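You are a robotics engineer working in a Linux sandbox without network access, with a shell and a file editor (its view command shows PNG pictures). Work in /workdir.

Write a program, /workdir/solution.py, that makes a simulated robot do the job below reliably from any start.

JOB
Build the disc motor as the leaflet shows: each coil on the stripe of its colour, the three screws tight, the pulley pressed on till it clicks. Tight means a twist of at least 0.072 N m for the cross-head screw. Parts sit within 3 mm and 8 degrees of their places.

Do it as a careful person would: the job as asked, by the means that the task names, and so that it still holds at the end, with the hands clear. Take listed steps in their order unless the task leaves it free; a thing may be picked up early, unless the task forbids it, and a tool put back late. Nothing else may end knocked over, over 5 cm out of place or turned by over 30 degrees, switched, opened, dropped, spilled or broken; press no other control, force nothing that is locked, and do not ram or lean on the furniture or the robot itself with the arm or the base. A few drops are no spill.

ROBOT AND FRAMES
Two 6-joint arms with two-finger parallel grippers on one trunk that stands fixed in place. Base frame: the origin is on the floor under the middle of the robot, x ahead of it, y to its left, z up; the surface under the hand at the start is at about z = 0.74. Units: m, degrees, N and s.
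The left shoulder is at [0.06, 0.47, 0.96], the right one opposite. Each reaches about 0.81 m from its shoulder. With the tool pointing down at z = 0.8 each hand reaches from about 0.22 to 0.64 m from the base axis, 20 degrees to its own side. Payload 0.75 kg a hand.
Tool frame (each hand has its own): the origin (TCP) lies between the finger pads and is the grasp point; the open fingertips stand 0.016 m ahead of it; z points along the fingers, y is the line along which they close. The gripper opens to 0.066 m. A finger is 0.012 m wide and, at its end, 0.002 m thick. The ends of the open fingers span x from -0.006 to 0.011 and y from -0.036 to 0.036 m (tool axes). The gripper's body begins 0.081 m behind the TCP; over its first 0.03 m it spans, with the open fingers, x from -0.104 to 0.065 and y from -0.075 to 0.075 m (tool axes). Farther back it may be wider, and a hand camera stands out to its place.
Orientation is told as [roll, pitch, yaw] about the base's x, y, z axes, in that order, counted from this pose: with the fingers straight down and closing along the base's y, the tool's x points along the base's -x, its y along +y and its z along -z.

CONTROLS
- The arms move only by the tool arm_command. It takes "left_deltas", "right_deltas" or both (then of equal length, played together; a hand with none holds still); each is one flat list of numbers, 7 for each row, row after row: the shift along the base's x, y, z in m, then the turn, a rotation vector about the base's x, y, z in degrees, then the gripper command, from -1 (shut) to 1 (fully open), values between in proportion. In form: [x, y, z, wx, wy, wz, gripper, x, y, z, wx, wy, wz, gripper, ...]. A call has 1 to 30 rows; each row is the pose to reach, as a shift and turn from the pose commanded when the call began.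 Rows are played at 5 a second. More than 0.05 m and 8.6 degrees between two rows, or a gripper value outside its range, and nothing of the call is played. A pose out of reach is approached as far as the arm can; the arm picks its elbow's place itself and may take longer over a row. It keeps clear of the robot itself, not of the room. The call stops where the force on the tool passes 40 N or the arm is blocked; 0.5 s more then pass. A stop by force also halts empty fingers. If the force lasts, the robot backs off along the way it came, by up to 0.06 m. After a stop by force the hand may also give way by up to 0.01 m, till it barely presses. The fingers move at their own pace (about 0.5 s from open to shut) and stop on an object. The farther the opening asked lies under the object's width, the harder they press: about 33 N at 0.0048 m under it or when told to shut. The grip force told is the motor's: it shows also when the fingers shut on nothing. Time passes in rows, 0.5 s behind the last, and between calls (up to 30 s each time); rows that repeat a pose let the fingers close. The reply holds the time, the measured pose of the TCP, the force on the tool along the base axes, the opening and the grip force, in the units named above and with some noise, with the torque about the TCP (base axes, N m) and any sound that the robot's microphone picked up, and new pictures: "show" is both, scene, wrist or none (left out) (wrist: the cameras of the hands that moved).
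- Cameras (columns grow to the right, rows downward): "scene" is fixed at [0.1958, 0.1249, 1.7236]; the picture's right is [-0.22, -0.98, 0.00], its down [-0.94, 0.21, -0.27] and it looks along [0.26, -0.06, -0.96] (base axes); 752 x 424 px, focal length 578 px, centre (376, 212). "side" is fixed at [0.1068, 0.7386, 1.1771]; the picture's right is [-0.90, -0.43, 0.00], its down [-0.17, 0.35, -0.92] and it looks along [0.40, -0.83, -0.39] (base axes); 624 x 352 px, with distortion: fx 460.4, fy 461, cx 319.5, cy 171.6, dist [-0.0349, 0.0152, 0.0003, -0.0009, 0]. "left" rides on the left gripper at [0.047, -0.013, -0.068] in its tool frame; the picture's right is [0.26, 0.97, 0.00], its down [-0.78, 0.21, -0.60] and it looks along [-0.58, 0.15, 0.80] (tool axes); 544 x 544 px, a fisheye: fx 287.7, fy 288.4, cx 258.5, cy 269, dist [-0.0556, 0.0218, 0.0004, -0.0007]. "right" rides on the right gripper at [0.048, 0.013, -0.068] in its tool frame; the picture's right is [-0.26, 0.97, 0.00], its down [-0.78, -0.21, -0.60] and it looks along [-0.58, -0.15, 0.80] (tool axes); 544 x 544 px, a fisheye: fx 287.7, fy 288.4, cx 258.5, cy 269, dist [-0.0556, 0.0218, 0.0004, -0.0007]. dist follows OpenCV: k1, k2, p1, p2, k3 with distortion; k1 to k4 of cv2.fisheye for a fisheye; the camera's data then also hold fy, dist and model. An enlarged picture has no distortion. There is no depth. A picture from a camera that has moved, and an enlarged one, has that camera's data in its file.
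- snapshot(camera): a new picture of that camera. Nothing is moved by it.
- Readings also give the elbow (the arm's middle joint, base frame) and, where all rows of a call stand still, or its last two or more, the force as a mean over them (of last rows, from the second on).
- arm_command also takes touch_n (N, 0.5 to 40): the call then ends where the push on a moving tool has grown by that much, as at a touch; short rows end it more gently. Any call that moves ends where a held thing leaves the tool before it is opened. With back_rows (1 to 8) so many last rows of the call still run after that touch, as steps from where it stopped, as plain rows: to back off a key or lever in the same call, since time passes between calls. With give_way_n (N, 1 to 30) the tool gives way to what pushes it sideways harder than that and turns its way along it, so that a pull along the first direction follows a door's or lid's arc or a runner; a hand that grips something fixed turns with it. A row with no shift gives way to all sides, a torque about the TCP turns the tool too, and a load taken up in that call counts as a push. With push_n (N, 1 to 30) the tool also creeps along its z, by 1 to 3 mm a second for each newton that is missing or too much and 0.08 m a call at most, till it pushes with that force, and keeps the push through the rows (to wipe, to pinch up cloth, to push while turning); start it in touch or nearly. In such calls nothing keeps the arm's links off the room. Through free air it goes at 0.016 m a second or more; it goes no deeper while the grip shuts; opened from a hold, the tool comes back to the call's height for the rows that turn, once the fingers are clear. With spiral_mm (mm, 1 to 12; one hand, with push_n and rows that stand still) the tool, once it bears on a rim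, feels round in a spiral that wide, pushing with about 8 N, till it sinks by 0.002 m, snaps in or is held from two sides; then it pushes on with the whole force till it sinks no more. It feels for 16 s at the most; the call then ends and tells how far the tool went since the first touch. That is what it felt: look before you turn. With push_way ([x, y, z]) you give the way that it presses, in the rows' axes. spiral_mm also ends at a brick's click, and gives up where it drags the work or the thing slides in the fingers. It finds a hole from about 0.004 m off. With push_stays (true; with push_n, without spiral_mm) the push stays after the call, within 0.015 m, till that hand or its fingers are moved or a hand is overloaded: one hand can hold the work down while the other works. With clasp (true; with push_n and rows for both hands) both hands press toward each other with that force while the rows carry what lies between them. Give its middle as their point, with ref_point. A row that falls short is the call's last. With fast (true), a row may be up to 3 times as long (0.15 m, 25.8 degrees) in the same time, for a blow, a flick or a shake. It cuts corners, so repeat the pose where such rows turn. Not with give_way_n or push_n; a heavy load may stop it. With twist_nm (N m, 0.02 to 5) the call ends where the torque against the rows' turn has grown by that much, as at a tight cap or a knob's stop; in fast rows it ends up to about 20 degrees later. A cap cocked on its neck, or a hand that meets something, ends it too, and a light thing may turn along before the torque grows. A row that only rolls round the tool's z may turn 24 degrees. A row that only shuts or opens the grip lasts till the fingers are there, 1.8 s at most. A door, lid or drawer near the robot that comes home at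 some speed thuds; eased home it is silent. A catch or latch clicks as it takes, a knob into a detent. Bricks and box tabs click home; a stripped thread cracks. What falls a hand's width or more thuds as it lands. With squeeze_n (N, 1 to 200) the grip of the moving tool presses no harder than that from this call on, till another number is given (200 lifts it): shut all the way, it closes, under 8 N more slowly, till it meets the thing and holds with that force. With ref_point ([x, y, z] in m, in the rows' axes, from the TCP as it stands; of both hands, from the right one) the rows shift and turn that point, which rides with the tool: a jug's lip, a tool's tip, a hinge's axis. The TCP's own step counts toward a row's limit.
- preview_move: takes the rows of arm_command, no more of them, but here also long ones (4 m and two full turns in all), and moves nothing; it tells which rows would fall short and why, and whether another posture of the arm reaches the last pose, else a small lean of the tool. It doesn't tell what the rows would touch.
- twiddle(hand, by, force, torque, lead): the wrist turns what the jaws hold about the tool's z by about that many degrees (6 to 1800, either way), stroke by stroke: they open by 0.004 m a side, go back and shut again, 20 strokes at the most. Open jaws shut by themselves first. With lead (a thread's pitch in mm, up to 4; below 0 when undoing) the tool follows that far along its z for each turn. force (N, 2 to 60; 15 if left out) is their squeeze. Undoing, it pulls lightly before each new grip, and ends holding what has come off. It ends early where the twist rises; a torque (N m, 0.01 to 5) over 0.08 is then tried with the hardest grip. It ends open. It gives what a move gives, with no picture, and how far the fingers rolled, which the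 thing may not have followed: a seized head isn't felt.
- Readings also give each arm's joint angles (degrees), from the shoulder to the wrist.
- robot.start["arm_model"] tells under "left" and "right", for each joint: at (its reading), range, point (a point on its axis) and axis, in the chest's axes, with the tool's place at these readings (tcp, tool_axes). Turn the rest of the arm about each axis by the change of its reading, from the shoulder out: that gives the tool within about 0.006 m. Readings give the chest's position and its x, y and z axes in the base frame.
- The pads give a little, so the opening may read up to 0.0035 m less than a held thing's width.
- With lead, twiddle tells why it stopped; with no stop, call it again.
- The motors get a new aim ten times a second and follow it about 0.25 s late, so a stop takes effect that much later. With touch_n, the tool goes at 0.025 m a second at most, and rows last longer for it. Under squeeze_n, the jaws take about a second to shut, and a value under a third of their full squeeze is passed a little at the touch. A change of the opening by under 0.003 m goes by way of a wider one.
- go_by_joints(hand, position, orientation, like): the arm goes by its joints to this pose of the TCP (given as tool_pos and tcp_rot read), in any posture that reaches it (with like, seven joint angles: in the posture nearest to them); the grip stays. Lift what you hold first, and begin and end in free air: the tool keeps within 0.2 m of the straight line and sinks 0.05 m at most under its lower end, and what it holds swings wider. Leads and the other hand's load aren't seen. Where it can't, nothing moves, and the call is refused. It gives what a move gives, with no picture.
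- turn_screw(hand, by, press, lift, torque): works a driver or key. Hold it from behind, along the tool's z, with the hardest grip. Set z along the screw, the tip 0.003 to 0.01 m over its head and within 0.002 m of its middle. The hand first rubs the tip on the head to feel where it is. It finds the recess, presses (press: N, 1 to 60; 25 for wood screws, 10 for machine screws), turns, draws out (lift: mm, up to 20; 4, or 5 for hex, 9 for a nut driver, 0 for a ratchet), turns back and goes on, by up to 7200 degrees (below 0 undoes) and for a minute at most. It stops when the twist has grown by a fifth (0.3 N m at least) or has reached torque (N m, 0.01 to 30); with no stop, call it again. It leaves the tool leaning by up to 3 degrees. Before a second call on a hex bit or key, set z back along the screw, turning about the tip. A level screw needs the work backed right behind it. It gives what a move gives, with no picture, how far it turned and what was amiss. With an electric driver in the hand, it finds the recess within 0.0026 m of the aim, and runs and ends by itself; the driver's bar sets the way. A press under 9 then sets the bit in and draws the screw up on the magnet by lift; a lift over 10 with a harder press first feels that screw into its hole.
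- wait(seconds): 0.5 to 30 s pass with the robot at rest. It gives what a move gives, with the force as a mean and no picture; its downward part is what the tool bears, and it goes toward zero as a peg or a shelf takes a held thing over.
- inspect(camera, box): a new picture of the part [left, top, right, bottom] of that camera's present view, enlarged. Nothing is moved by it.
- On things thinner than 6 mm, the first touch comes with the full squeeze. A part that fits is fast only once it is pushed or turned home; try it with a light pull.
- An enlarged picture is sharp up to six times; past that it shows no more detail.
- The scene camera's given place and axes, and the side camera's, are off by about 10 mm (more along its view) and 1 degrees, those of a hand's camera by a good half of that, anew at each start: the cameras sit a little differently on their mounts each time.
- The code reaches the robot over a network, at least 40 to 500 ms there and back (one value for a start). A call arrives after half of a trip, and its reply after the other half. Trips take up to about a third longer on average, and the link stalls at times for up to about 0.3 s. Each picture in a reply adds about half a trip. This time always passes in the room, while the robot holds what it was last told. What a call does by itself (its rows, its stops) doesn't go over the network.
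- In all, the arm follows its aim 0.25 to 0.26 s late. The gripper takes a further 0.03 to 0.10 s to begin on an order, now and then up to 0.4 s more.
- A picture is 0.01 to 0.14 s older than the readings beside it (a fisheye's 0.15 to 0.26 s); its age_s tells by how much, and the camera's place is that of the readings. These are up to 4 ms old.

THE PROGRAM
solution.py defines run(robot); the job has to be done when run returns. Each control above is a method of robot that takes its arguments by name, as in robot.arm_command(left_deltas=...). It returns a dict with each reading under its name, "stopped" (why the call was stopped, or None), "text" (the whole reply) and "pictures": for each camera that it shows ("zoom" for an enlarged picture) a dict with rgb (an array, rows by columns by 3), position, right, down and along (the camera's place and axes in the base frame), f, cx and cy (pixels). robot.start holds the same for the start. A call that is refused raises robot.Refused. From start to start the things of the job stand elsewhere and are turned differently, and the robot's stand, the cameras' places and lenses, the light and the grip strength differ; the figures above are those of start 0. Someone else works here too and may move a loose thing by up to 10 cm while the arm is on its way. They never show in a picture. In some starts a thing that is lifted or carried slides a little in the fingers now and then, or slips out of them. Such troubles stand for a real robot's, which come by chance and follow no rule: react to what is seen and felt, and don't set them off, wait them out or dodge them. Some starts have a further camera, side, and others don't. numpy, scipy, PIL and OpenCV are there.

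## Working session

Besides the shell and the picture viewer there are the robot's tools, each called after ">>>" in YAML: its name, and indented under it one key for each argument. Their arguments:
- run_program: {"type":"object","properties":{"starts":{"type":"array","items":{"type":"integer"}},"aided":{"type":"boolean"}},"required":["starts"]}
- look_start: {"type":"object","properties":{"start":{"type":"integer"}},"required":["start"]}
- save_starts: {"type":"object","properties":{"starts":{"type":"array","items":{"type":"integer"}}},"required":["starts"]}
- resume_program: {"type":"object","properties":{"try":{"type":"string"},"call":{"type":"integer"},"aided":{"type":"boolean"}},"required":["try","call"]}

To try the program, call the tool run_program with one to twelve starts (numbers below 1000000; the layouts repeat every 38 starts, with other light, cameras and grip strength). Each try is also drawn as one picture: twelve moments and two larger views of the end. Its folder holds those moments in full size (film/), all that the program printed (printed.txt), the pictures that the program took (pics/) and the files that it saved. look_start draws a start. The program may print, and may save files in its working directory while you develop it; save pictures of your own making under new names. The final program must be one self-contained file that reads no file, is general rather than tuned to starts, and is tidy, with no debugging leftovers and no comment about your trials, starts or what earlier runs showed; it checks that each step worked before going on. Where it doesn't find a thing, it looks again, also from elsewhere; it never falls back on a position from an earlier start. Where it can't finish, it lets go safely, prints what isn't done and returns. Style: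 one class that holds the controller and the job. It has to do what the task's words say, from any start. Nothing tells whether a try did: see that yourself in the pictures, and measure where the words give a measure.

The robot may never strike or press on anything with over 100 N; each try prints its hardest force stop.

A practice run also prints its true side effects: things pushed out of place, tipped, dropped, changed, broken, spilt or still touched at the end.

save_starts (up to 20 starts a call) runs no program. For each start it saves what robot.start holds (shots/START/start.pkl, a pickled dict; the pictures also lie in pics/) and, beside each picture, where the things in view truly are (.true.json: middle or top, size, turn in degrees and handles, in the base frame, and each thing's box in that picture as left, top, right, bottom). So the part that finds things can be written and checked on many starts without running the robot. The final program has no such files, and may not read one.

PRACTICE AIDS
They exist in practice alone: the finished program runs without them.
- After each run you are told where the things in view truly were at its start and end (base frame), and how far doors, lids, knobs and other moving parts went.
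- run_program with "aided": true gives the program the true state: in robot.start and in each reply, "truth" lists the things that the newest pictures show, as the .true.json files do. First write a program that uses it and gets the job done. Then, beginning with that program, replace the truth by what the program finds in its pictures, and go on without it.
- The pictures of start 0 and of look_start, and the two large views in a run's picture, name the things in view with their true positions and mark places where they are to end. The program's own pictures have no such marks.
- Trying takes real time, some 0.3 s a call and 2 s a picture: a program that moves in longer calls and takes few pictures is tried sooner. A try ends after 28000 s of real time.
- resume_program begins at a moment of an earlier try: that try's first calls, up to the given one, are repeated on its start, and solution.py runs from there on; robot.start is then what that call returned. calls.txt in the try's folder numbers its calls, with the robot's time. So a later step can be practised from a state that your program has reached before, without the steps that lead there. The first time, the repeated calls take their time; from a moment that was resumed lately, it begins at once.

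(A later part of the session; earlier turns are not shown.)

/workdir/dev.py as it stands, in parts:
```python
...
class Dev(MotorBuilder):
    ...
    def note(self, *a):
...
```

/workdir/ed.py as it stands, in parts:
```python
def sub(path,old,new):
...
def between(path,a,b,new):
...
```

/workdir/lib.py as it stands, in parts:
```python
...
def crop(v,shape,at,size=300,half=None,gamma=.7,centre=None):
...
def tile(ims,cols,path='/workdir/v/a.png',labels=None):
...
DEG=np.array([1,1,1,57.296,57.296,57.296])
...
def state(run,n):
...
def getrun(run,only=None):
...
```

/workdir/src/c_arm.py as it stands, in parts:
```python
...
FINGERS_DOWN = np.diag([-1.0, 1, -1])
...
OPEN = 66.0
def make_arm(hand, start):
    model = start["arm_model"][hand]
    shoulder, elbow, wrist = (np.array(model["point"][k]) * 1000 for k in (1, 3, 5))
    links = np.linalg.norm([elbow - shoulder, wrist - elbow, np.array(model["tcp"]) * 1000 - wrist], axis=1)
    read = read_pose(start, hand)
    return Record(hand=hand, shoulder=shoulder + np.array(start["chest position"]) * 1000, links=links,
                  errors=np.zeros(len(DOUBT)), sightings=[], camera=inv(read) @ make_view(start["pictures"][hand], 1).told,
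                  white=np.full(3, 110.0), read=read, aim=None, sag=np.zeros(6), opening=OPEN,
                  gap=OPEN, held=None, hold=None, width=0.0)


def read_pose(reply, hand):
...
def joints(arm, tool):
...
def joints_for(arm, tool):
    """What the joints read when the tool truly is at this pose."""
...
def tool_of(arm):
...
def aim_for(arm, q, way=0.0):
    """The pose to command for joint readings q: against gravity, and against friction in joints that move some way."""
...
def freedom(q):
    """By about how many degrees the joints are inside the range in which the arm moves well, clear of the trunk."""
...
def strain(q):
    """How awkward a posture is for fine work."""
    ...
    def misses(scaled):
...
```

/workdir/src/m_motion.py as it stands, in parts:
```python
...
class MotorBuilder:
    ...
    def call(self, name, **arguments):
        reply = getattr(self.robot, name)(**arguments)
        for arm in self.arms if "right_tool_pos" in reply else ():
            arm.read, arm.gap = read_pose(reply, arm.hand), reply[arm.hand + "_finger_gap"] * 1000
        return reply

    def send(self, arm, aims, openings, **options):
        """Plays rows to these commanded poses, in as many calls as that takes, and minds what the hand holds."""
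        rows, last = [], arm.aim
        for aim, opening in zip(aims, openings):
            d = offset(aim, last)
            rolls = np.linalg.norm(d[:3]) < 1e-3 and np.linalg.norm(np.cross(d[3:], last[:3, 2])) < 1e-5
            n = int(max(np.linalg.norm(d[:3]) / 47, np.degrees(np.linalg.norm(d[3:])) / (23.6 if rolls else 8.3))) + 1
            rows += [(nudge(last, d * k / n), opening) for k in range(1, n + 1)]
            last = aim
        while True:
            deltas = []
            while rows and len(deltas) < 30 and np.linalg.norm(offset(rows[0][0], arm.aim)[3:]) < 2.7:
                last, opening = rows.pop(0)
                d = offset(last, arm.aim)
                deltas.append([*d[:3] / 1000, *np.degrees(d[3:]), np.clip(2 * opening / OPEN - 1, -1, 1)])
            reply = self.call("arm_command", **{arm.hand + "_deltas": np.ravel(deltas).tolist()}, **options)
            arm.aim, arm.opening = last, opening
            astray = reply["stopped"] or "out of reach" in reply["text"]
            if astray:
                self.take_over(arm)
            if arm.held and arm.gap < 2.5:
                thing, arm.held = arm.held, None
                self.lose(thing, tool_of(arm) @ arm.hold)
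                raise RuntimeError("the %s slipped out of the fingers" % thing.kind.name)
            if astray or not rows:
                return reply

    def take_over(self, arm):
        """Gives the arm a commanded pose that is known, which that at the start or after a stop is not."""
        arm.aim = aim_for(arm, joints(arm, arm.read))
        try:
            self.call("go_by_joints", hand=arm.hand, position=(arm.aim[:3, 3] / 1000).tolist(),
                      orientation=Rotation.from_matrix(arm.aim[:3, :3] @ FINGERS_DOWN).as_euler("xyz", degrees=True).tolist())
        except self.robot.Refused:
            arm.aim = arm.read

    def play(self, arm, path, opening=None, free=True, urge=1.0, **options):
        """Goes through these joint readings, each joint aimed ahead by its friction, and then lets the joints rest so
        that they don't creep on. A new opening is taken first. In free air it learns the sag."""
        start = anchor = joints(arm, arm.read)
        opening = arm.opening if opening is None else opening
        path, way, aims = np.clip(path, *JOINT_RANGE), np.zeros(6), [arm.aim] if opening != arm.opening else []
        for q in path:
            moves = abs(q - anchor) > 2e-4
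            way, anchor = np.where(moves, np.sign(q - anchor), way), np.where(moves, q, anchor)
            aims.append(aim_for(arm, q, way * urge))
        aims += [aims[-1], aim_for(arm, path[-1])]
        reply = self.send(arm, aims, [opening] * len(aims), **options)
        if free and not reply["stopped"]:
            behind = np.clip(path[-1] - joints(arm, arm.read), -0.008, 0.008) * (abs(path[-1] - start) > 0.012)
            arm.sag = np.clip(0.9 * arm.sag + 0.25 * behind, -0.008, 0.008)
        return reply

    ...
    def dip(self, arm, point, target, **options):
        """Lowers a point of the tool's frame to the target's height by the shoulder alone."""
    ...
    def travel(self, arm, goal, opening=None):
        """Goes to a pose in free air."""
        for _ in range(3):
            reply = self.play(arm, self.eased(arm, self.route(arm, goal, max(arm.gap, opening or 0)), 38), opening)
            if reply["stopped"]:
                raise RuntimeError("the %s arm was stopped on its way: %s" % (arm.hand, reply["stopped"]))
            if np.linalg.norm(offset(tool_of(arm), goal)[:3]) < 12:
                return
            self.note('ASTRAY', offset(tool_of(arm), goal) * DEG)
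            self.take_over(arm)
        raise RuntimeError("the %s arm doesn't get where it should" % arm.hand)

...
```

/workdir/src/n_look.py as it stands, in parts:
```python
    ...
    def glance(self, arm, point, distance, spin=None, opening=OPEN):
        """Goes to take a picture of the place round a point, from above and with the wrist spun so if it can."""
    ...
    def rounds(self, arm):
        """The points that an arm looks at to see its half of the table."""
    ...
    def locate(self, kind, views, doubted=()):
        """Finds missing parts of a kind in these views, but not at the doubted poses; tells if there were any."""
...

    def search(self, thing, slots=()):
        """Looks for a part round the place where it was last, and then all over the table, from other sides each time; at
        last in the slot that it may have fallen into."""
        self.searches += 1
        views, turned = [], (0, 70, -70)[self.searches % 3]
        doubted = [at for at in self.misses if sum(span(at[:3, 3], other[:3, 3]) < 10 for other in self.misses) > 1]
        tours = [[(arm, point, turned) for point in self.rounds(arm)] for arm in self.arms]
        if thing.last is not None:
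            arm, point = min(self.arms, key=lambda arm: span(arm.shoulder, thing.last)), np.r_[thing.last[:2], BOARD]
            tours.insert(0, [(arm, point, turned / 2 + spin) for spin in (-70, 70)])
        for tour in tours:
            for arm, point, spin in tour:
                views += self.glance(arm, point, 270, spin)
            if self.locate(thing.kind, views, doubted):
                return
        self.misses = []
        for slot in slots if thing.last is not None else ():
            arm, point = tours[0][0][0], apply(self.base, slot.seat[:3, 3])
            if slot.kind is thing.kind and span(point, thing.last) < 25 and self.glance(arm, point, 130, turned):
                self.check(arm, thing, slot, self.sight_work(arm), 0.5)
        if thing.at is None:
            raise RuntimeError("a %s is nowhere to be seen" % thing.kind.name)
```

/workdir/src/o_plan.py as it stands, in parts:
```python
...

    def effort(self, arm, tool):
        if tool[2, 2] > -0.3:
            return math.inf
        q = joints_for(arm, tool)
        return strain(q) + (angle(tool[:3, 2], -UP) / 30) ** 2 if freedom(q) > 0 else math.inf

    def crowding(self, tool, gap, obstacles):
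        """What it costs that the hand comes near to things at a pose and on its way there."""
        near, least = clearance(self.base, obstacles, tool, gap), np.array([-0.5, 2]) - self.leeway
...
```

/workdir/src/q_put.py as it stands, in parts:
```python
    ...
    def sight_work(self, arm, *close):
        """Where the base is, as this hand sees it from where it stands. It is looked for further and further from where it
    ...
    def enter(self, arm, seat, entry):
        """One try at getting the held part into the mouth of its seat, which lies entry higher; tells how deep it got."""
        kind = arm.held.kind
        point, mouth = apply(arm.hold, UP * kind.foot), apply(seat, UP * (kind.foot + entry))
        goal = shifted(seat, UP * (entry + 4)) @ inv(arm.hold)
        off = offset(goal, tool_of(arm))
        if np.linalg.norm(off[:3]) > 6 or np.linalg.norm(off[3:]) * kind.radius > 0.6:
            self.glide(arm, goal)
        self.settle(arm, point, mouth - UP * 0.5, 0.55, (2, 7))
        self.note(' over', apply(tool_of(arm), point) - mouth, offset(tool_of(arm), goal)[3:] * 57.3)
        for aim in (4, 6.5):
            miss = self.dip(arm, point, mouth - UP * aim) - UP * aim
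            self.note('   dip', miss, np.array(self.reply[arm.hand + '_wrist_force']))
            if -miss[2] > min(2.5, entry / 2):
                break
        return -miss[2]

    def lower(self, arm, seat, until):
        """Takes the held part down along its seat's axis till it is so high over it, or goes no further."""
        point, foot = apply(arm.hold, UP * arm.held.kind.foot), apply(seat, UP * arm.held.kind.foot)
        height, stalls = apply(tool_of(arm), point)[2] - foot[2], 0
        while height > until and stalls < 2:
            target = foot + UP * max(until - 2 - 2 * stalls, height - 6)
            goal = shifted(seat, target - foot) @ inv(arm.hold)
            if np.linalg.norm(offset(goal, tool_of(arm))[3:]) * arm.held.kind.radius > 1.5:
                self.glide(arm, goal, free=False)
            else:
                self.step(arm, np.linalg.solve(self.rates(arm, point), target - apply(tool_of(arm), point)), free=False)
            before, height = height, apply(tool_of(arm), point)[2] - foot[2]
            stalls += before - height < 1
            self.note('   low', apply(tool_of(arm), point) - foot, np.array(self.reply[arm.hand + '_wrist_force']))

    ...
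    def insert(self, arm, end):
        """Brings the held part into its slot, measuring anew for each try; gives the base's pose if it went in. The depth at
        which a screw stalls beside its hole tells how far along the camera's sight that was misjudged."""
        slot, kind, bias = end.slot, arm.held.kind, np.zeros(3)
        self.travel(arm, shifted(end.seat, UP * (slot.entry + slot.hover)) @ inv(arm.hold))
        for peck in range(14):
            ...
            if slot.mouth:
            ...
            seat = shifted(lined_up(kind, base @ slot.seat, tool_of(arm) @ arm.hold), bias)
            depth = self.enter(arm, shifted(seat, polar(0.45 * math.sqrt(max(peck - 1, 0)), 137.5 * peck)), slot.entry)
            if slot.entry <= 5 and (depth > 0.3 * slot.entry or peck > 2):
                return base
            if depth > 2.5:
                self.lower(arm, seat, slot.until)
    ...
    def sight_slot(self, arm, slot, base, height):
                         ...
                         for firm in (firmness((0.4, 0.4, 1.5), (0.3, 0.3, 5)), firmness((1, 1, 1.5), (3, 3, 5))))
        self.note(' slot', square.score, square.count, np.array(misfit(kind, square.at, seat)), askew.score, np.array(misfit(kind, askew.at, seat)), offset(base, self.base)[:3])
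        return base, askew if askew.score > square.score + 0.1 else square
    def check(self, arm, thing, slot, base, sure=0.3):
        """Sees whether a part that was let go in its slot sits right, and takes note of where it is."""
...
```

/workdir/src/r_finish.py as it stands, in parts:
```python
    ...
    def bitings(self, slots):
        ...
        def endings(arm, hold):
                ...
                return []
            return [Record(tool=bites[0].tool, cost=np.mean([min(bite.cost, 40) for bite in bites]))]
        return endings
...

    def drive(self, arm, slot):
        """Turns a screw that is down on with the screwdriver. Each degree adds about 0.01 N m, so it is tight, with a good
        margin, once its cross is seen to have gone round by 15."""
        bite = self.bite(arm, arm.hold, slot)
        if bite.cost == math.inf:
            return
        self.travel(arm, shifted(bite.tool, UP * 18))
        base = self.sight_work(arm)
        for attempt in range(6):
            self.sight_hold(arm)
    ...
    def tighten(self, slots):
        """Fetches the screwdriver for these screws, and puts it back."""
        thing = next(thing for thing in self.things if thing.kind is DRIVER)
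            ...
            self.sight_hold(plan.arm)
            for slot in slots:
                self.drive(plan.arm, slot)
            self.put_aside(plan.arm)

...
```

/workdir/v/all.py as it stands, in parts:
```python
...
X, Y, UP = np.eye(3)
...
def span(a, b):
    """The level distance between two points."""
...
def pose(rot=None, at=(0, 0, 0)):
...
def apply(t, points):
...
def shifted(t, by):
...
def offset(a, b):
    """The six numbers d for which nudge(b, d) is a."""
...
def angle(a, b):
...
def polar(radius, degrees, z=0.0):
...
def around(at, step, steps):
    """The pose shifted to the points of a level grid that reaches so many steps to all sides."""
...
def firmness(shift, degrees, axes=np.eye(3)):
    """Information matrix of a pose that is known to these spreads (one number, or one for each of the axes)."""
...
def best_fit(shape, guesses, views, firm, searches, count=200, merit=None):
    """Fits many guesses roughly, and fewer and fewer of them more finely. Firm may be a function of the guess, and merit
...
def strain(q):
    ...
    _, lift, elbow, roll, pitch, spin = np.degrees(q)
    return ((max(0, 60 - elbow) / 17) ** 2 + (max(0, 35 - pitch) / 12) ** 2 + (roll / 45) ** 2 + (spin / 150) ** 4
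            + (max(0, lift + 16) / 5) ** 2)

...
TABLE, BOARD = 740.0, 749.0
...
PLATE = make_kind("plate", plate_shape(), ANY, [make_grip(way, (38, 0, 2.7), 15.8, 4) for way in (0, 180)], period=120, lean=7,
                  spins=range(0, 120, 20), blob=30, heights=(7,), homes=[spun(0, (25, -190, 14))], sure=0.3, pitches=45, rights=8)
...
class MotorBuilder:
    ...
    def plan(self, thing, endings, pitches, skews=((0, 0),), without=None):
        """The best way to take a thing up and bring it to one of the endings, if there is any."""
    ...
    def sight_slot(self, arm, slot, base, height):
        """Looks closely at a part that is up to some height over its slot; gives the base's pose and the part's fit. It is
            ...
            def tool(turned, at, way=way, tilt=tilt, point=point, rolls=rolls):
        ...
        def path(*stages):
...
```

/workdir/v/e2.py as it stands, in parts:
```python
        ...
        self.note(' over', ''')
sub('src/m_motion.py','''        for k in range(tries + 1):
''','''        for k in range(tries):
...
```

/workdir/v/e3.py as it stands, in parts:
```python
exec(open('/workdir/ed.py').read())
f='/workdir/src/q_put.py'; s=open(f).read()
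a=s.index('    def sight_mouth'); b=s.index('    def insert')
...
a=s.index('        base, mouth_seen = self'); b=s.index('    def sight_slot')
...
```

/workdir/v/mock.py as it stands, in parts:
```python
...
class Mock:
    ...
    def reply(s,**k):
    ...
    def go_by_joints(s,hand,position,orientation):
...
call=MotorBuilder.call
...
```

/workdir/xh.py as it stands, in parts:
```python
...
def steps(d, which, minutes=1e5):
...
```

View /workdir/v/a.png

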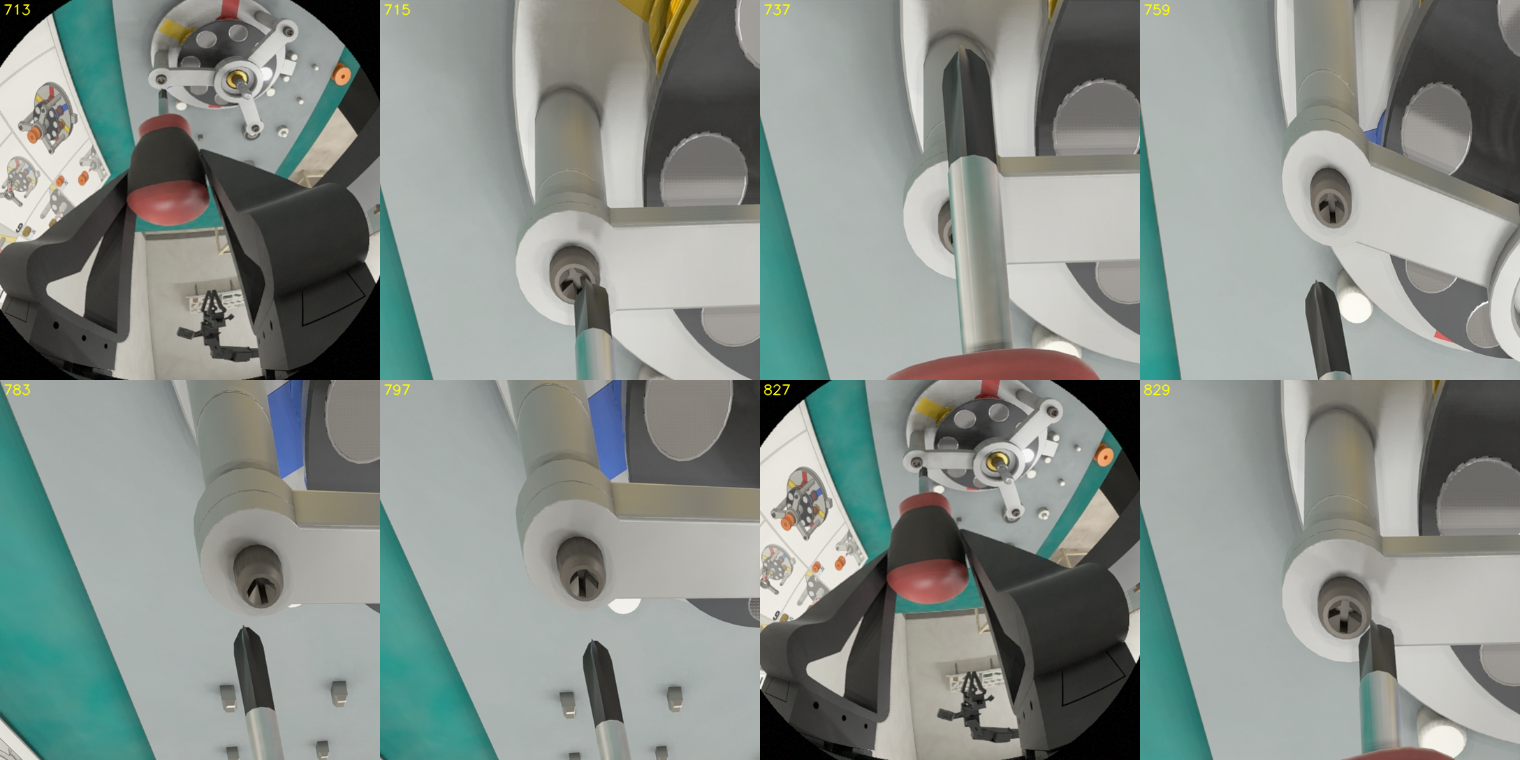

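```bash
cd /workdir && for s in 39 69; do echo == $s; grep "PLAN blue\|examine.*blue\|SETBACK\|found blue\|gap .* 2[0-9].[0-9]$" runs/035_start$s/notes.txt | grep -v "gap 2\|gap 1[0-9]\|gap [89]\|gap 3" | cut -c1-190; done; echo == 38;  awk '/PLAN rotor/{p=1} /PLAN sleeve/{p=0} p' runs/035_start38/notes.txt | grep -v "settle\|CHECKP" | cut -c1-150 | head -50
```

```text
== 39
37 t92 found blue coil [-122.  171.   10.] [ 0. -0.  1.]
37 t92 found blue coil [120. 182.   6.] [0.39 0.02 0.92]
60 t164 PLAN blue coil right 0.36 [-122.  171.   10.] tilt 0 w 23.8 [ 58. -26.  50.  -2.  62. -31.] [ 36. -40.  74.   2.  56. -90.] the blue coil at 210 degrees
62 t181 examine 2 blue coil right 0.83 114 [ 0.54 -0.08  0.25] [-0.  0.  1.]
210 t518 PLAN blue coil left 11.76 [120. 182.   6.] tilt 23 w 27.9 [-39. -12.  32.  -6.  29.  -8.] [-47. -27.  58. -37.  66. 108.] [-145.  180.   14.]
213 t535 examine 2 blue coil left 0.47 78 [ 1.11 -0.2  -0.23] [ 0.45 -0.01  0.89]
213 t535 examine 0.8 blue coil left 0.51 95 [ 1.   -0.11 -0.13] [ 0.47 -0.01  0.88]
213 t535 examine 6.5 blue coil left 0.49 95 [0.63 0.09 0.11] [ 0.47 -0.01  0.88]
213 t535 PLAN blue coil left 15.89 [121. 182.   5.] tilt 28 w 27.9 [-36. -10.  31. -30.  31.  19.] [-47. -27.  58. -37.  66. 108.] [-145.  180.   15.]
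215 t546 examine 2 blue coil left 0.46 80 [-1.   -0.69  1.66] [ 0.47 -0.01  0.88]
215 t546 examine 0.8 blue coil left 0.49 88 [ 4.5  -5.27 -2.72] [ 0.44 -0.02  0.9 ]
215 t546 examine 6.5 blue coil left 0.42 108 [ 1.4  -2.49 -0.54] [ 0.49 -0.03  0.87]
215 t546 PLAN blue coil left 14.08 [126. 176.   5.] tilt 25 w 27.9 [-42. -12.  35.  12.  21. -28.] [ -74.  -20.   50.   48.   78. -119.] [-145.  180.   14.]
217 t559 examine 2 blue coil left 0.53 77 [ 1.79  2.14 -1.6 ] [-0.42 -0.03 -0.91]
217 t559 examine 0.8 blue coil left 0.61 96 [-4.98  6.72  1.51] [0.41 0.03 0.91]
217 t559 examine 6.5 blue coil left 0.56 75 [-1.15  5.35 -0.18] [0.44 0.02 0.9 ]
217 t559 PLAN blue coil left 11.86 [121. 183.   5.] tilt 24 w 27.9 [-39. -11.  32. -11.  30.  -3.] [-47. -27.  58. -37.  66. 108.] [-145.  180.   14.]
219 t569 examine 2 blue coil left 0.49 93 [ 0.84 -2.11  0.74] [0.47 0.01 0.88]
219 t569 examine 0.8 blue coil left 0.52 94 [-0.41 -1.51  1.57] [ 0.47 -0.01  0.88]
219 t569 examine 6.5 blue coil left 0.49 94 [ 0.63 -2.01  0.89] [0.47 0.01 0.88]
225 t581  gap 0.0 27.9 24.2
227 t585 SETBACK RuntimeError('the fingers missed the blue coil') 
227 t585 PLAN blue coil left 13.71 [121. 182.   5.] tilt 27 w 27.9 [-37. -11.  33. -25.  29.  13.] [-47. -27.  58. -37.  66. 108.] [-145.  180.   15.]
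229 t594 examine 2 blue coil left 0.46 76 [ 0.14 -1.23  1.26] [ 0.46 -0.03  0.89]
229 t594 examine 0.8 blue coil left 0.47 80 [-0.23 -0.71  1.62] [ 0.46 -0.02  0.89]
229 t594 examine 6.5 blue coil left 0.47 79 [-0.46 -0.26  1.76] [ 0.47 -0.01  0.88]
229 t594 PLAN blue coil right 12.27 [121. 181.   5.] tilt 27 w 23.8 [ 43. -11.  35.  -7.  18.  23.] [ -18.  -23.   61.   37.   86. -138.] [  35. -320.    4.]
232 t614 examine 2 blue coil right 0.6 76 [ 2.7   2.18 -1.23] [-0.45 -0.04 -0.89]
232 t614 examine 0.8 blue coil right 0.63 92 [0.1  1.07 0.02] [0.41 0.01 0.91]
232 t614 examine 6.5 blue coil right 0.59 74 [ 3.59  2.45 -1.67] [-0.45 -0.03 -0.89]
232 t614 PLAN blue coil left 12.16 [121. 182.   5.] tilt 24 w 27.9 [-39. -11.  29.  -6.  32.  -9.] [-47. -27.  58. -37.  66. 108.] [-145.  180.   14.]
235 t631 examine 2 blue coil left 0.5 89 [0.54 0.31 0.96] [ 0.48 -0.02  0.88]
235 t631 examine 0.8 blue coil left 0.5 77 [1.11 0.02 0.59] [-0.45  0.   -0.89]
235 t631 examine 6.5 blue coil left 0.5 78 [ 2.48 -0.91 -0.43] [-0.44  0.01 -0.9 ]
235 t631 PLAN blue coil left 14.53 [121. 182.   5.] tilt 28 w 27.9 [-36. -11.  32. -30.  31.  34.] [-47. -27.  58. -37.  66. 108.] [-145.  180.   15.]
237 t643 examine 2 blue coil left 0.48 94 [ 3.8  -5.5  -2.06] [-0.43  0.01 -0.9 ]
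237 t643 examine 0.8 blue coil left 0.52 87 [ 4.28 -6.   -2.38] [0.43 0.   0.9 ]
237 t643 examine 6.5 blue coil left 0.51 102 [ 4.57 -6.26 -2.88] [-0.44  0.03 -0.9 ]
248 t670 PLAN blue coil right 0.98 [-145.  180.    9.] tilt 0 w 23.8 [ 61. -27.  53.  -3.  61. -14.] [ 35. -26.  46.   1.  70. -89.] the blue coil at 30 degrees
251 t685 examine 2 blue coil right 0.81 109 [-2.58  1.36  0.97] [ 0. -0.  1.]
== 69
36 t79 found blue coil [135.  47.   5.] [ 1.    0.04 -0.  ]
36 t79 found blue coil [ 14. 294.   6.] [0.   0.53 0.85]
57 t141 PLAN blue coil left 1.03 [ 14. 294.   6.] tilt 32 w 23.8 [-12. -42.  84. -16.  48. -92.] [-48. -29.  54.  -5.  47.  18.] the blue coil at 210 degrees
59 t153 examine 2 blue coil left 0.72 111 [-0.44  0.16  1.1 ] [0.02 0.54 0.84]
234 t471 PLAN blue coil left 46.49 [135.  47.   5.] tilt 90 w 27.9 [-39. -11.  27.  13.  51. 130.] [-35. -37.  77. -32.  53. -74.] [-85.  80.  14.]
236 t482 examine 2 blue coil left 0.59 102 [-0.52  0.73 -0.92] [1.   0.06 0.  ]
236 t482 examine 0.8 blue coil left 0.57 101 [-0.57  0.83 -0.97] [1.   0.06 0.  ]
236 t482 examine 6.5 blue coil left 0.57 100 [-0.55  0.91 -0.98] [1.   0.06 0.  ]
236 t482 PLAN blue coil left 45.39 [135.  48.   5.] tilt 89 w 23.8 [-36. -19.  49.   8.  25. 166.] [-16. -25.  56.  -1.  91.  -0.] [-25. 320.   5.]
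238 t510 examine 2 blue coil left 0.55 107 [-0.91  0.66  0.57] [1.   0.03 0.  ]
238 t510 examine 0.8 blue coil left 0.54 106 [-0.9   1.    0.57] [ 1.    0.02 -0.  ]
238 t510 examine 6.5 blue coil left 0.51 103 [-0.71  0.77 -0.61] [1.   0.05 0.  ]
238 t510 PLAN blue coil left 38.61 [134.  48.   5.] tilt 89 w 27.9 [-39. -16.  39.  19.  37. -26.] [-34. -36.  77. -38.  54. 111.] [-85.  80.  15.]
241 t529 examine 2 blue coil left 0.8 106 [ 0.22 -1.31  0.24] [ 1.    0.03 -0.  ]
253 t559 PLAN blue coil left 16.76 [-85.  80.  14.] tilt 89 w 27.9 [ -60.  -16.   39.   32.   95. -125.] [ -0. -28.  63. -40.  62. -67.] [ 95. 320.   3.]
256 t574 examine 2 blue coil left 0.82 112 [ 2.   -0.28 -0.11] [-0.49 -0.87 -0.  ]
268 t598 PLAN blue coil left 1.81 [ 95. 320.   0.] tilt 0 w 23.8 [ -9. -37.  76. -18.  37.  48.] [-41. -24.  45.  -8.  53.  27.] the blue coil at 30 degrees
270 t604 examine 2 blue coil left 0.11 150 [ 0.36  3.33 -0.06] [-0.  0.  1.]
270 t604 examine 0.8 blue coil left 0.72 113 [ 5.27 11.58  1.15] [-0. -0.  1.]
270 t604 PLAN blue coil left 1.77 [100. 332.   0.] tilt 0 w 23.8 [-11. -38.  78.  -5.  32.  17.] [-41. -24.  45.  -8.  53.  27.] the blue coil at 30 degrees
272 t607 examine 2 blue coil left 0.73 113 [-0.06  0.14  1.28] [-0.  0.  1.]
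== 38
305 t599 PLAN rotor left 4.85 [-105.  272.   31.] tilt 0 w 7.6 [-27. -41.  74. -27.  84. 138.] [-53. -24.  39.   6.  42. -14.] the rotor
309 t611 examine 2 rotor left 0.78 215 [-0.13 -1.36 -1.25] [0. 0. 1.]
310 t614  at grip [ 1.09  0.81 -0.49] [ 0.18 -0.41  0.05]
311 t616  gap 8.9 7.6 27.0
312 t618  gap 8.9 7.6
313 t618  hold 0.46 503 [-1.71  0.7  -0.35  0.79 -0.59  2.01]
313 t618  hold 0.48 503 [-1.12  0.58 -0.53  1.48 -1.6   3.23]
315 t631  hold 0.53 504 [-0.06  0.09 -0.06  0.18 -0.1   0.31]
316 t631  work 0.78 0.65 466 [ 0.52 -0.31  0.03  0.07 -0.    0.27]
319 t636  over [ 0.54 -1.15  4.68] [ 0.18 -0.18 -0.24]
320 t637    dip [-0.91  0.28  0.2 ] [ 0.3  0.7 -0.9]
321 t638    dip [-0.4  -0.42  0.1 ] [-1.4  3.   0.1]
323 t640  hold 0.52 507 [ 0.13 -0.1  -0.16  0.36  0.27  0.09]
324 t640  work 0.77 0.61 490 [ 0.47 -0.13  0.03  0.01 -0.01  0.25]
327 t645  over [ 0.78 -1.13  3.17] [-0.03 -0.17 -0.31]
328 t646    dip [ 0.75 -1.03  0.04] [  9.5 -10.7   0.5]
329 t647    dip [ 1.01 -1.29 -0.04] [-2.4  2.2 -1.9]
331 t649  hold 0.53 508 [ 0.23  0.2  -0.31 -0.35  0.66 -0.06]
332 t649  work 0.78 0.61 483 [ 0.59 -0.45  0.06  0.04  0.01  0.27]
339 t659  over [ 1.69 -0.56  4.48] [ 0.09 -0.28 -0.59]
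340 t660    dip [0.43 0.93 0.21] [ 4.5 -5.6  0.3]
341 t662    dip [0.46 0.91 0.21] [ 8.  -9.5  1. ]
343 t663  hold 0.51 507 [-0.07 -0.07 -0.07  0.16  0.04  0.34]
344 t663  work 0.78 0.62 478 [ 0.46 -0.45  0.07  0.01 -0.01  0.25]
346 t667  over [ 0.71 -0.3   3.2 ] [ 0.19 -0.11 -0.24]
347 t668    dip [-0.08  0.58  1.66] [ 2.4 -2.3 -0.1]
348 t669    dip [0.15 0.95 0.35] [-2.5  3.3 -0.8]
350 t671  hold 0.52 508 [-0.01  0.09  0.03 -0.2  -0.11 -0.24]
351 t671  work 0.77 0.59 483 [ 0.54 -0.56  0.13  0.05  0.01  0.24]
353 t674  over [ 0.46 -0.6   4.13] [ 0.17 -0.36 -0.23]
354 t676    dip [-0.79  0.62  0.17] [ 2.9 -3.8 -0.9]
355 t677    dip [-0.32  0.43  0.07] [-2.2  2.6 -0.9]
357 t679  hold 0.52 508 [-0.02  0.   -0.07 -0.17  0.02 -0.03]
358 t679  work 0.76 0.59 493 [ 0.39 -0.47  0.27  0.01 -0.04  0.24]
360 t682  over [ 0.65 -0.11  1.66] [ 0.7   0.05 -0.19]
361 t683    dip [-1.75  2.7  -6.95] [-0.7 -1.2 -2.8]
362 t685    low [ 0.94 -0.81  0.82] [ 8.  -9.2 -1.7]
363 t685  hold 0.51 506 [ 0.16 -0.07 -0.09  0.33  0.4   0.06]
363 t685  in 0.8 0.79 0.32
368 t692  slot 0.65 394 [-0.57  0.05  0.05] 0.64 [-0.51  0.08  0.1 ] [ 0.46 -0.31  0.39]
```

```bash
cd /workdir && cat ed.py && python3 - <<'EOF'
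exec(open('/workdir/ed.py').read())
sub('c_arm', """    return ((max(0, 60 - elbow) / 17) ** 2 + (max(0, 35 - pitch) / 12) ** 2 + (roll / 45) ** 2 + (spin / 150) ** 4
            + (max(0, lift + 16) / 5) ** 2)""",
"""    return ((max(0, 60 - elbow) / 17) ** 2 + (max(0, 30 - elbow) / 3) ** 2 + (max(0, 35 - pitch) / 12) ** 2 + (roll / 45) ** 2
            + (spin / 150) ** 4 + (max(0, lift + 16) / 5) ** 2)""")
EOF
grep -n "strain(" src/*.py; grep -n "arm.width\|width=0" src/*.py
```

```text
def sub(path,old,new):
    path='/workdir/'+path; s=open(path).read(); assert old in s,(path,old); open(path,'w').write(s.replace(old,new))
def between(path,a,b,new):
    path='/workdir/'+path; s=open(path).read(); i=s.index(a); j=s.index(b,i) if b else len(s); open(path,'w').write(s[:i]+new+s[j:])
src/c_arm.py:92:def strain(q):
src/n_look.py:27:                options.append((strain(q) / 2 + taste(tool, q), tool))
src/o_plan.py:8:        return strain(q) + (angle(tool[:3, 2], -UP) / 30) ** 2 if freedom(q) > 0 else math.inf
src/r_finish.py:21:                usable = freedom(q) > 2 and strain(q) < 9 and clearance(self.base, obstacles, low, 20)[1] > 4
src/r_finish.py:22:                return strain(np.r_[q[:5], 0]) + rolls * (max(0, 34 - math.degrees(q[2])) / 4) ** 2 if usable else math.inf
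src/c_arm.py:21:                  gap=OPEN, held=None, hold=None, width=0.0)Traceback (most recent call last):
  File "<stdin>", line 2, in <module>
  File "<string>", line 2, in sub
FileNotFoundError: [Errno 2] No such file or directory: '/workdir/c_arm'
```

```bash
cd /workdir && python3 - <<'EOF'
exec(open('/workdir/ed.py').read())
sub('src/c_arm.py', """                  white=np.full(3, 110.0), read=read, aim=None, sag=np.zeros(6), opening=OPEN,
                  gap=OPEN, held=None, hold=None, width=0.0)""",
"""                  white=np.full(3, 110.0), read=read, angles=start[hand + "_joint angles"], aim=None, sag=np.zeros(6),
                  opening=OPEN, gap=OPEN, held=None, hold=None)""")
sub('src/o_plan.py', """    def effort(self, arm, tool):
        if tool[2, 2] > -0.3:
            return math.inf
        q = joints_for(arm, tool)
        return strain(q) + (angle(tool[:3, 2], -UP) / 30) ** 2 if freedom(q) > 0 else math.inf
""", """    def effort(self, arm, tool):
        \"\"\"What it costs to work at a pose. An arm that is nearly stretched shakes, and has no reach to spare.\"\"\"
        if tool[2, 2] > -0.3:
            return math.inf
        q = joints_for(arm, tool)
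        stretch = max(0, 30 - math.degrees(q[2])) / 3
        return strain(q) + stretch ** 2 + (angle(tool[:3, 2], -UP) / 30) ** 2 if freedom(q) > 0 else math.inf
""")
sub('src/m_motion.py', """            arm.read, arm.gap = read_pose(reply, arm.hand), reply[arm.hand + "_finger_gap"] * 1000
""", """            arm.read, arm.gap = read_pose(reply, arm.hand), reply[arm.hand + "_finger_gap"] * 1000
            arm.angles = reply[arm.hand + "_joint angles"]
""")
sub('src/m_motion.py', """which that at the start or after a stop is not.\"\"\"""", """which it isn't at the start, after a stop or after a long way.\"\"\"""")
sub('src/m_motion.py', """position=(arm.aim[:3, 3] / 1000).tolist(),
""", """position=(arm.aim[:3, 3] / 1000).tolist(), like=list(arm.angles),
""")
sub('src/m_motion.py', """            behind = np.clip(path[-1] - joints(arm, arm.read), -0.008, 0.008) * (abs(path[-1] - start) > 0.012)
            arm.sag = np.clip(0.9 * arm.sag + 0.25 * behind, -0.008, 0.008)
""", """            behind, turned = np.clip(path[-1] - joints(arm, arm.read), -0.008, 0.008), abs(path[-1] - start)
            arm.sag = np.clip(arm.sag + ((turned > 0.012) | (turned < 2e-4)) * (0.25 * behind - 0.1 * arm.sag), -0.008, 0.008)
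""")
sub('src/m_motion.py', """In free air it learns the sag.""", """In free air it learns the sag, from joints that go far or
        should stay.""")
sub('src/m_motion.py', """            if np.linalg.norm(offset(tool_of(arm), goal)[:3]) < 12:
                return
            self.note('ASTRAY', offset(tool_of(arm), goal) * DEG)
            self.take_over(arm)
""", """            self.take_over(arm)
            if np.linalg.norm(offset(tool_of(arm), goal)[:3]) < 12:
                return
            self.note('ASTRAY', offset(tool_of(arm), goal) * DEG)
""")
EOF
sed -n '/def play/,/return reply/p' src/m_motion.py; cat v/mock.py | head -90
```

```text
    def play(self, arm, path, opening=None, free=True, urge=1.0, **options):
        """Goes through these joint readings, each joint aimed ahead by its friction, and then lets the joints rest so
        that they don't creep on. A new opening is taken first. In free air it learns the sag, from joints that go far or
        should stay."""
        start = anchor = joints(arm, arm.read)
        opening = arm.opening if opening is None else opening
        path, way, aims = np.clip(path, *JOINT_RANGE), np.zeros(6), [arm.aim] if opening != arm.opening else []
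        for q in path:
            moves = abs(q - anchor) > 2e-4
            way, anchor = np.where(moves, np.sign(q - anchor), way), np.where(moves, q, anchor)
            aims.append(aim_for(arm, q, way * urge))
        aims += [aims[-1], aim_for(arm, path[-1])]
        reply = self.send(arm, aims, [opening] * len(aims), **options)
        if free and not reply["stopped"]:
            behind, turned = np.clip(path[-1] - joints(arm, arm.read), -0.008, 0.008), abs(path[-1] - start)
            arm.sag = np.clip(arm.sag + ((turned > 0.012) | (turned < 2e-4)) * (0.25 * behind - 0.1 * arm.sag), -0.008, 0.008)
        return reply
"""Smoke test: an ideal robot, and vision that believes its guesses.  mock.py RUN STATE [final]"""
exec(open('/workdir/lib.py').read())
import traceback
run,n=sys.argv[1],int(sys.argv[2]); d=state(run,n); quiet=len(sys.argv)<4
folder=sorted(glob.glob('/workdir/runs/'+run+'*'),key=len)[0]
pic0=pickle.load(open(folder+'/pic0.pkl','rb'))
vars(d).update({k:v for k,v in dict(leeway=0.0).items() if k not in vars(d)})
for old,new in zip(sum(d.steps,[]),sum(leaflet_steps(d.stripes),[])): vars(old).update({k:v for k,v in vars(new).items() if k not in ('thing','fast','cross','bitten','turned','run')})
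class Mock:
    class Refused(Exception): pass
    def __init__(s): s.start=dict(pictures=pic0); s.pose={a.hand:a.aim.copy() for a in d.arms}; s.open={a.hand:66. for a in d.arms}; s.t=0; s.calls=0; s.pics=0
    def reply(s,**k):
        r=dict(stopped=None,text='a click' if WHERE[0]=='press' else '',time_s=s.t,**k); s.calls+=1
        for a in d.arms:
            h=a.hand; q=joints(a,s.pose[h]); q=q-(joints(a,aim_for(a,q))-q); T=frames(a,q)[0]
            r.update({h+'_tool_pos':T[:3,3]/1000,h+'_tcp_rot':Rotation.from_matrix(T[:3,:3]@FINGERS_DOWN).as_euler('xyz',degrees=True),h+'_finger_gap':max(s.open[h],WIDTH[0])/1000,h+'_wrist_force':[0,0,0],h+'_wrist_torque':[0,0,0],h+'_finger_force':0})
        return r
    def arm_command(s,left_deltas=None,right_deltas=None,**k):
        h='left' if left_deltas else 'right'; rows=np.reshape(left_deltas or right_deltas,(-1,7)); json.dumps([left_deltas,right_deltas,k]); assert 1<=len(rows)<=30
        assert np.linalg.norm(np.diff(np.r_[np.zeros((1,3)),rows[:,:3]],axis=0),axis=1).max()<0.05
        s.pose[h]=nudge(s.pose[h],np.r_[rows[-1,:3]*1000,np.radians(rows[-1,3:6])]); s.open[h]=(rows[-1,6]+1)*33; s.t+=len(rows)*.2+.8
        return s.reply()
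    def go_by_joints(s,hand,position,orientation):
        s.pose[hand]=pose(Rotation.from_euler('xyz',orientation,degrees=True).as_matrix()@FINGERS_DOWN,np.array(position)*1000); return s.reply()
    def picture(s,camera):
        a=[a for a in d.arms if a.hand==camera][0]; T=a.read@a.camera; s.pics+=1; s.t+=.5
        return {**pic0[camera],'position':T[:3,3]/1000,'right':T[:3,0],'down':T[:3,1],'along':T[:3,2]}
    def snapshot(s,camera): return s.reply(pictures={camera:s.picture(camera)})
    def inspect(s,camera,box): json.dumps(box); return s.reply(pictures={'zoom':s.picture(camera)})
WHERE,WIDTH,CROSS=[''],[9.],[0.]
def fit(shape,guess,views,firm,searches,count=200,prior=None): return Record(at=guess,score=0.8,count=300,info=np.eye(6))
def likeness(*a): return 0.8
def strip_support(*a): return 0.
def cross_angle(*a): return wrap(CROSS[0],90)
def wrapm(name,before):
    f=getattr(MotorBuilder,name)
    def g(self,*a,**k):
        before(*a,**k); WHERE[0]=name; r=f(self,*a,**k); WHERE[0]=''; return r
    setattr(MotorBuilder,name,g)
wrapm('take',lambda p:WIDTH.__setitem__(0,p.grip.width-1)); wrapm('run_down',lambda *a:WIDTH.__setitem__(0,8.)); wrapm('press',lambda *a:0); wrapm('twist',lambda *a:CROSS.__setitem__(0,CROSS[0]-25))
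RUN=[0]
def strk(fan,at,a,b,opening,**k):
    if opening==0:
        by=min(a-b,2180-RUN[0]); RUN[0]+=by; CROSS[0]-=by
wrapm('stroke',strk); wrapm('fan',lambda *a:RUN.__setitem__(0,0))
call=MotorBuilder.call
def call2(self,name,**k): self.reply=call(self,name,**k); return self.reply
MotorBuilder.call=call2; MotorBuilder.truths=lambda s:''
adv=MotorBuilder.advance
def adv2(self,slots):
    try: adv(self,slots)
    except Exception as e:
        if not isinstance(e,RuntimeError): traceback.print_exc(); sys.exit()
        raise
MotorBuilder.advance=adv2
if quiet: d.note=lambda *a:print(*a) if 'PLAN' in str(a[0]) and os.environ.get('P') else None
d.robot=Mock(); t0=time.process_time()
for k in eval(os.environ.get('STEPS','range(8)')): d.complete(d.steps[k]); print('step',k,'robot %.0f calls %d pics %d cpu %.0f'%(d.robot.t,d.robot.calls,d.robot.pics,time.process_time()-t0),flush=True)
d.withdraw()
```

```bash
cd /workdir && python3 - <<'EOF'
exec(open('/workdir/ed.py').read())
sub('src/c_arm.py', 'aim=None, sag', 'aim=read, sag')
between('src/m_motion.py', "    def take_over(self, arm):", "    def play(", '''    def take_over(self, arm):
        """Gives the arm a commanded pose that is known, which it isn't at the start, after a stop or after a long way."""
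        aim = aim_for(arm, joints(arm, arm.read))
        try:
            self.call("go_by_joints", hand=arm.hand, position=(aim[:3, 3] / 1000).tolist(), like=list(arm.angles),
                      orientation=Rotation.from_matrix(aim[:3, :3] @ FINGERS_DOWN).as_euler("xyz", degrees=True).tolist())
        except self.robot.Refused:
            return
        arm.aim = aim

''')
sub('src/m_motion.py', """            if astray:
                self.take_over(arm)
""", """            if astray:
                arm.aim = arm.read
                self.take_over(arm)
""")
sub('src/q_put.py', """lies entry higher; tells how deep it got.\"\"\"""", """lies entry higher; tells how deep it got, and
        how far from the middle the arm brought it down.\"\"\"""")
sub('src/q_put.py', """        off = offset(goal, tool_of(arm))
        if np.linalg.norm(off[:3]) > 6 or""", """        off, misses = offset(goal, tool_of(arm)), []
        if freedom(joints_for(arm, goal)) < -2:
            raise RuntimeError("held as it is, the %s is out of reach of its place" % kind.name)
        if np.linalg.norm(off[:3]) > 6 or""")
between('src/q_put.py', """            miss = self.dip(arm, point, mouth - UP * aim) - UP * aim""", "    def lower(", """            misses.append(self.dip(arm, point, mouth - UP * aim) - UP * aim)
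            self.note('   dip', misses[-1], np.array(self.reply[arm.hand + '_wrist_force']))
            if -misses[-1][2] > min(2.5, entry / 2):
                break
        return -misses[-1][2], misses[0] * (1, 1, 0)

""")
sub('src/q_put.py', """        slot, kind, bias = end.slot, arm.held.kind, np.zeros(3)""", """        slot, kind, bias, lead = end.slot, arm.held.kind, np.zeros(3), np.zeros(3)""")
sub('src/q_put.py', """            depth = self.enter(arm, shifted(seat, polar(0.45 * math.sqrt(max(peck - 1, 0)), 137.5 * peck)), slot.entry)
            if slot.entry <= 5 and (depth > 0.3 * slot.entry or peck > 2):
                return base
""", """            depth, miss = self.enter(arm, shifted(seat, lead + polar(0.45 * math.sqrt(max(peck - 1, 0)), 137.5 * peck)), slot.entry)
            if slot.entry <= 5 and (np.linalg.norm(lead + miss) < 1.5 and (depth > 0.3 * slot.entry or peck > 2) or peck > 6):
                return base
            lead = np.clip((lead - miss * (np.linalg.norm(miss) > 1.2)) / 2, -3, 3)
""")
sub('src/q_put.py', """gives the base's pose if it went in. The depth at
        which a screw stalls beside its hole tells how far along the camera's sight that was misjudged.\"\"\"""",
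"""gives the base's pose if it went in. An arm that
        came down wide is aimed against that. The depth at which a screw stalls beside its hole tells how far along the
        camera's sight that was misjudged.\"\"\"""")
sub('src/q_put.py', """        self.note(' slot', square.score""", """        if max(square.score, askew.score) < 0.42:
            guesses = [at for guess in guesses[::2] for at in around(guess, 3, 2)]
            askew = best_fit(kind.shape, guesses + [askew.at], [view], firmness(2, 3), (2.5, 1.5, 0.9), 300)
        self.note(' slot', square.score""")
between('src/n_look.py', "    def search(self, thing, slots=()):", None, '''    def search(self, thing, slots=()):
        """Looks for a part in a slot that it may have fallen into, round the place where it was last, and then all over the
        table, from other sides each time."""
        self.searches += 1
        views, turned = [], (0, 70, -70)[self.searches % 3]
        doubted = [at for at in self.misses if sum(span(at[:3, 3], other[:3, 3]) < 10 for other in self.misses) > 1]
        tours = [[(arm, point, turned) for point in self.rounds(arm)] for arm in self.arms]
        if thing.last is not None:
            arm, last = min(self.arms, key=lambda arm: span(arm.shoulder, thing.last)), thing.last
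            tours.insert(0, [(arm, np.r_[last[:2], BOARD], turned / 2 + spin) for spin in (-70, 70)])
            for slot in slots:
                point = apply(self.base, slot.seat[:3, 3])
                if slot.kind is thing.kind and thing.at is None and span(point, last) < 25 and self.glance(arm, point, 130, turned):
                    self.check(arm, thing, slot, self.sight_work(arm), 0.5)
                    thing.last = last
        for tour in tours if thing.at is None else ():
            for arm, point, spin in tour:
                views += self.glance(arm, point, 270, spin)
            if self.locate(thing.kind, views, doubted):
                break
        if thing.at is None:
            self.misses = []
            raise RuntimeError("a %s is nowhere to be seen" % thing.kind.name)
''')
sub('src/r_finish.py', """cost=np.mean([min(bite.cost, 40) for bite in bites]))]""", """cost=np.mean([min(bite.cost, bites[0].cost + 25) for bite in bites]))]""")
sub('src/r_finish.py', """    def drive(self, arm, slot):""", """    def drive(self, arm, bite):""")
sub('src/r_finish.py', """        bite = self.bite(arm, arm.hold, slot)
        if bite.cost == math.inf:
            return
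        self.travel(arm, shifted(bite.tool, UP * 18))
        base = self.sight_work(arm)
""", """        self.travel(arm, shifted(bite.tool, UP * 18))
        slot, base = bite.slot, self.sight_work(arm)
""")
sub('src/r_finish.py', """            for slot in slots:
                self.drive(plan.arm, slot)
""", """            costs = [self.bite(plan.arm, plan.arm.hold, slot).cost for slot in slots]
            for slot in slots:
                bite = self.bite(plan.arm, plan.arm.hold, slot)
                self.note('BITE', slot.name, bite.cost, np.degrees(joints_for(plan.arm, shifted(bite.tool, UP * 18))).round())
                if bite.cost < min(costs) + 15:
                    self.drive(plan.arm, bite)
""")
sub('src/r_finish.py', '''"""Fetches the screwdriver for these screws, and puts it back."""''', '''"""Fetches the screwdriver, tightens those of these screws that it reaches well as it is held, and puts it back."""''')
sub('v/mock.py', "def go_by_joints(s,hand,position,orientation):", "def go_by_joints(s,hand,position,orientation,like):")
sub('v/mock.py', "h+'_finger_force':0}", "h+'_finger_force':0,h+'_joint angles':[0]*7}")
sub('v/mock.py', "class Mock:", "for a in d.arms: a.angles=[0]*7\nclass Mock:")
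EOF
grep -n -A6 "^def around\|^def best_fit" src/*.py; cat v/w1.py
```

```text
src/a_geom.py:98:def around(at, step, steps):
src/a_geom.py-99-    """The pose shifted to the points of a level grid that reaches so many steps to all sides."""
src/a_geom.py-100-    return [shifted(at, (step * i, step * j, 0)) for i, j in product(range(-steps, steps + 1), repeat=2)]
src/a_geom.py-101-
src/a_geom.py-102-
src/a_geom.py-103-def firmness(shift, degrees, axes=np.eye(3)):
src/a_geom.py-104-    """Information matrix of a pose that is known to these spreads (one number, or one for each of the axes)."""
--
src/b_view.py:284:def best_fit(shape, guesses, views, firm, searches, count=200, merit=None):
src/b_view.py-285-    """Fits many guesses roughly, and fewer and fewer of them more finely. Firm may be a function of the guess, and merit
src/b_view.py-286-    gives a fit its score where the edges alone shouldn't."""
src/b_view.py-287-    tries = [Record(prior=guess, at=guess, firm=firm(guess) if callable(firm) else firm) for guess in guesses]
src/b_view.py-288-    for search in searches:
src/b_view.py-289-        rough = count if search == searches[-1] else count // 2
src/b_view.py-290-        for one in tries:
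# replay the new sight_work on the stored pictures
exec(open('/workdir/lib.py').read())
import re
for s in eval(sys.argv[1]):
    run='034_start%d'%s; folder='/workdir/runs/'+run
    log=Record(**Unpick(open(folder+'/log.pkl','rb')).load()); shots=log.shots
    ns=[(sh['n'],shots[i-1]['n'] if shots[i-1]['why']=='sight_hold' and sh['n']-shots[i-1]['n']==1 else None) for i,sh in enumerate(shots) if sh['why']=='sight_work'][:int(sys.argv[2])]
    del log
    cps=sorted(int(re.findall(r'state_(\d+)',f)[0]) for f in glob.glob(folder+'/state_*'))
    L=getrun(run,[n for p in ns for n in p]); V={v.n:v for v in L.views}; last=None
    for n,c in ns:
        cp=max(k for k in cps if k<n)
        d=state(run,cp); v=V[n]; arm=[a for a in d.arms if a.hand==v.hand][0]
        if abs(np.linalg.det(d.base[:3,:3])-1)>1e-3: print(s,n,'degenerate'); break
        arm.held=Record(kind=ALLKINDS[v.held]) if v.held else None; arm.hold=v.hold
        for w in (v,V.get(c)):
            if w: w.arm=arm
        notes=[]; d.note=lambda *a:notes.append(a); d.look=lambda *a:v; b0=d.base.copy(); t=time.process_time()
        try: at=d.sight_work(arm,*([V[c]] if c else [])); res=offset(at,b0)*DEG
        except RuntimeError: res='RAISED'
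        print(s,n,v.held,' '.join('%.2f/%.2f/%d'%a[1:4] for a in notes),res,'FOLLOW' if np.abs(d.base-b0).max()>1e-6 else '','%.1fs'%(time.process_time()-t),flush=True)
```

```bash
cd /workdir && cat > v/x8.py <<'EOF'
exec(open('/workdir/lib.py').read())
run='035_start67'
L=getrun(run,[525,548]); V={v.n:v for v in L.views}; ims=[]
for n,cp in ((525,478),(548,525)):
    d=state(run,cp); v=V[n]; arm=d.arms[0]; v.arm=arm; arm.held=None; d.look=lambda *a:v; slot=d.steps[4][0]; t=time.process_time()
    base,f=d.sight_slot(arm,slot,shifted(d.base,(.9,-.6,0)),4); print(time.process_time()-t,f.score)
    ims.append(crop(v,PLATE.shape,f.at,600))
tile(ims,2)
EOF
python3 v/x8.py; grep -h " slot " runs/035_start*/notes.txt runs/034_start*/notes.txt | awk '{s=$4; print s}' | sort -n | head -30 | tr '\n' ' '; grep -h " fingers" runs/035_start*/notes.txt | awk '{print $5}' | sort -n | head -20 | tr '\n' ' '
```

```text
 slot 0.33 343 [5.68 1.21 1.22] 0.63 [2.61 3.96 0.97] [ 0.69 -0.74  0.16]
1.040988313 0.6293101058907048
 slot 0.29 347 [6.03 1.04 1.52] 0.62 [2.3  4.42 0.84] [ 0.64 -0.41  0.52]
1.0228162340000002 0.6243414165198697
0.29 0.31 0.33 0.42 0.44 0.46 0.46 0.47 0.47 0.48 0.49 0.5 0.5 0.5 0.51 0.51 0.51 0.52 0.52 0.52 0.52 0.52 0.53 0.55 0.56 0.56 0.56 0.56 0.56 0.57 bearing fingers fingers fingers rotor yellow 
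```

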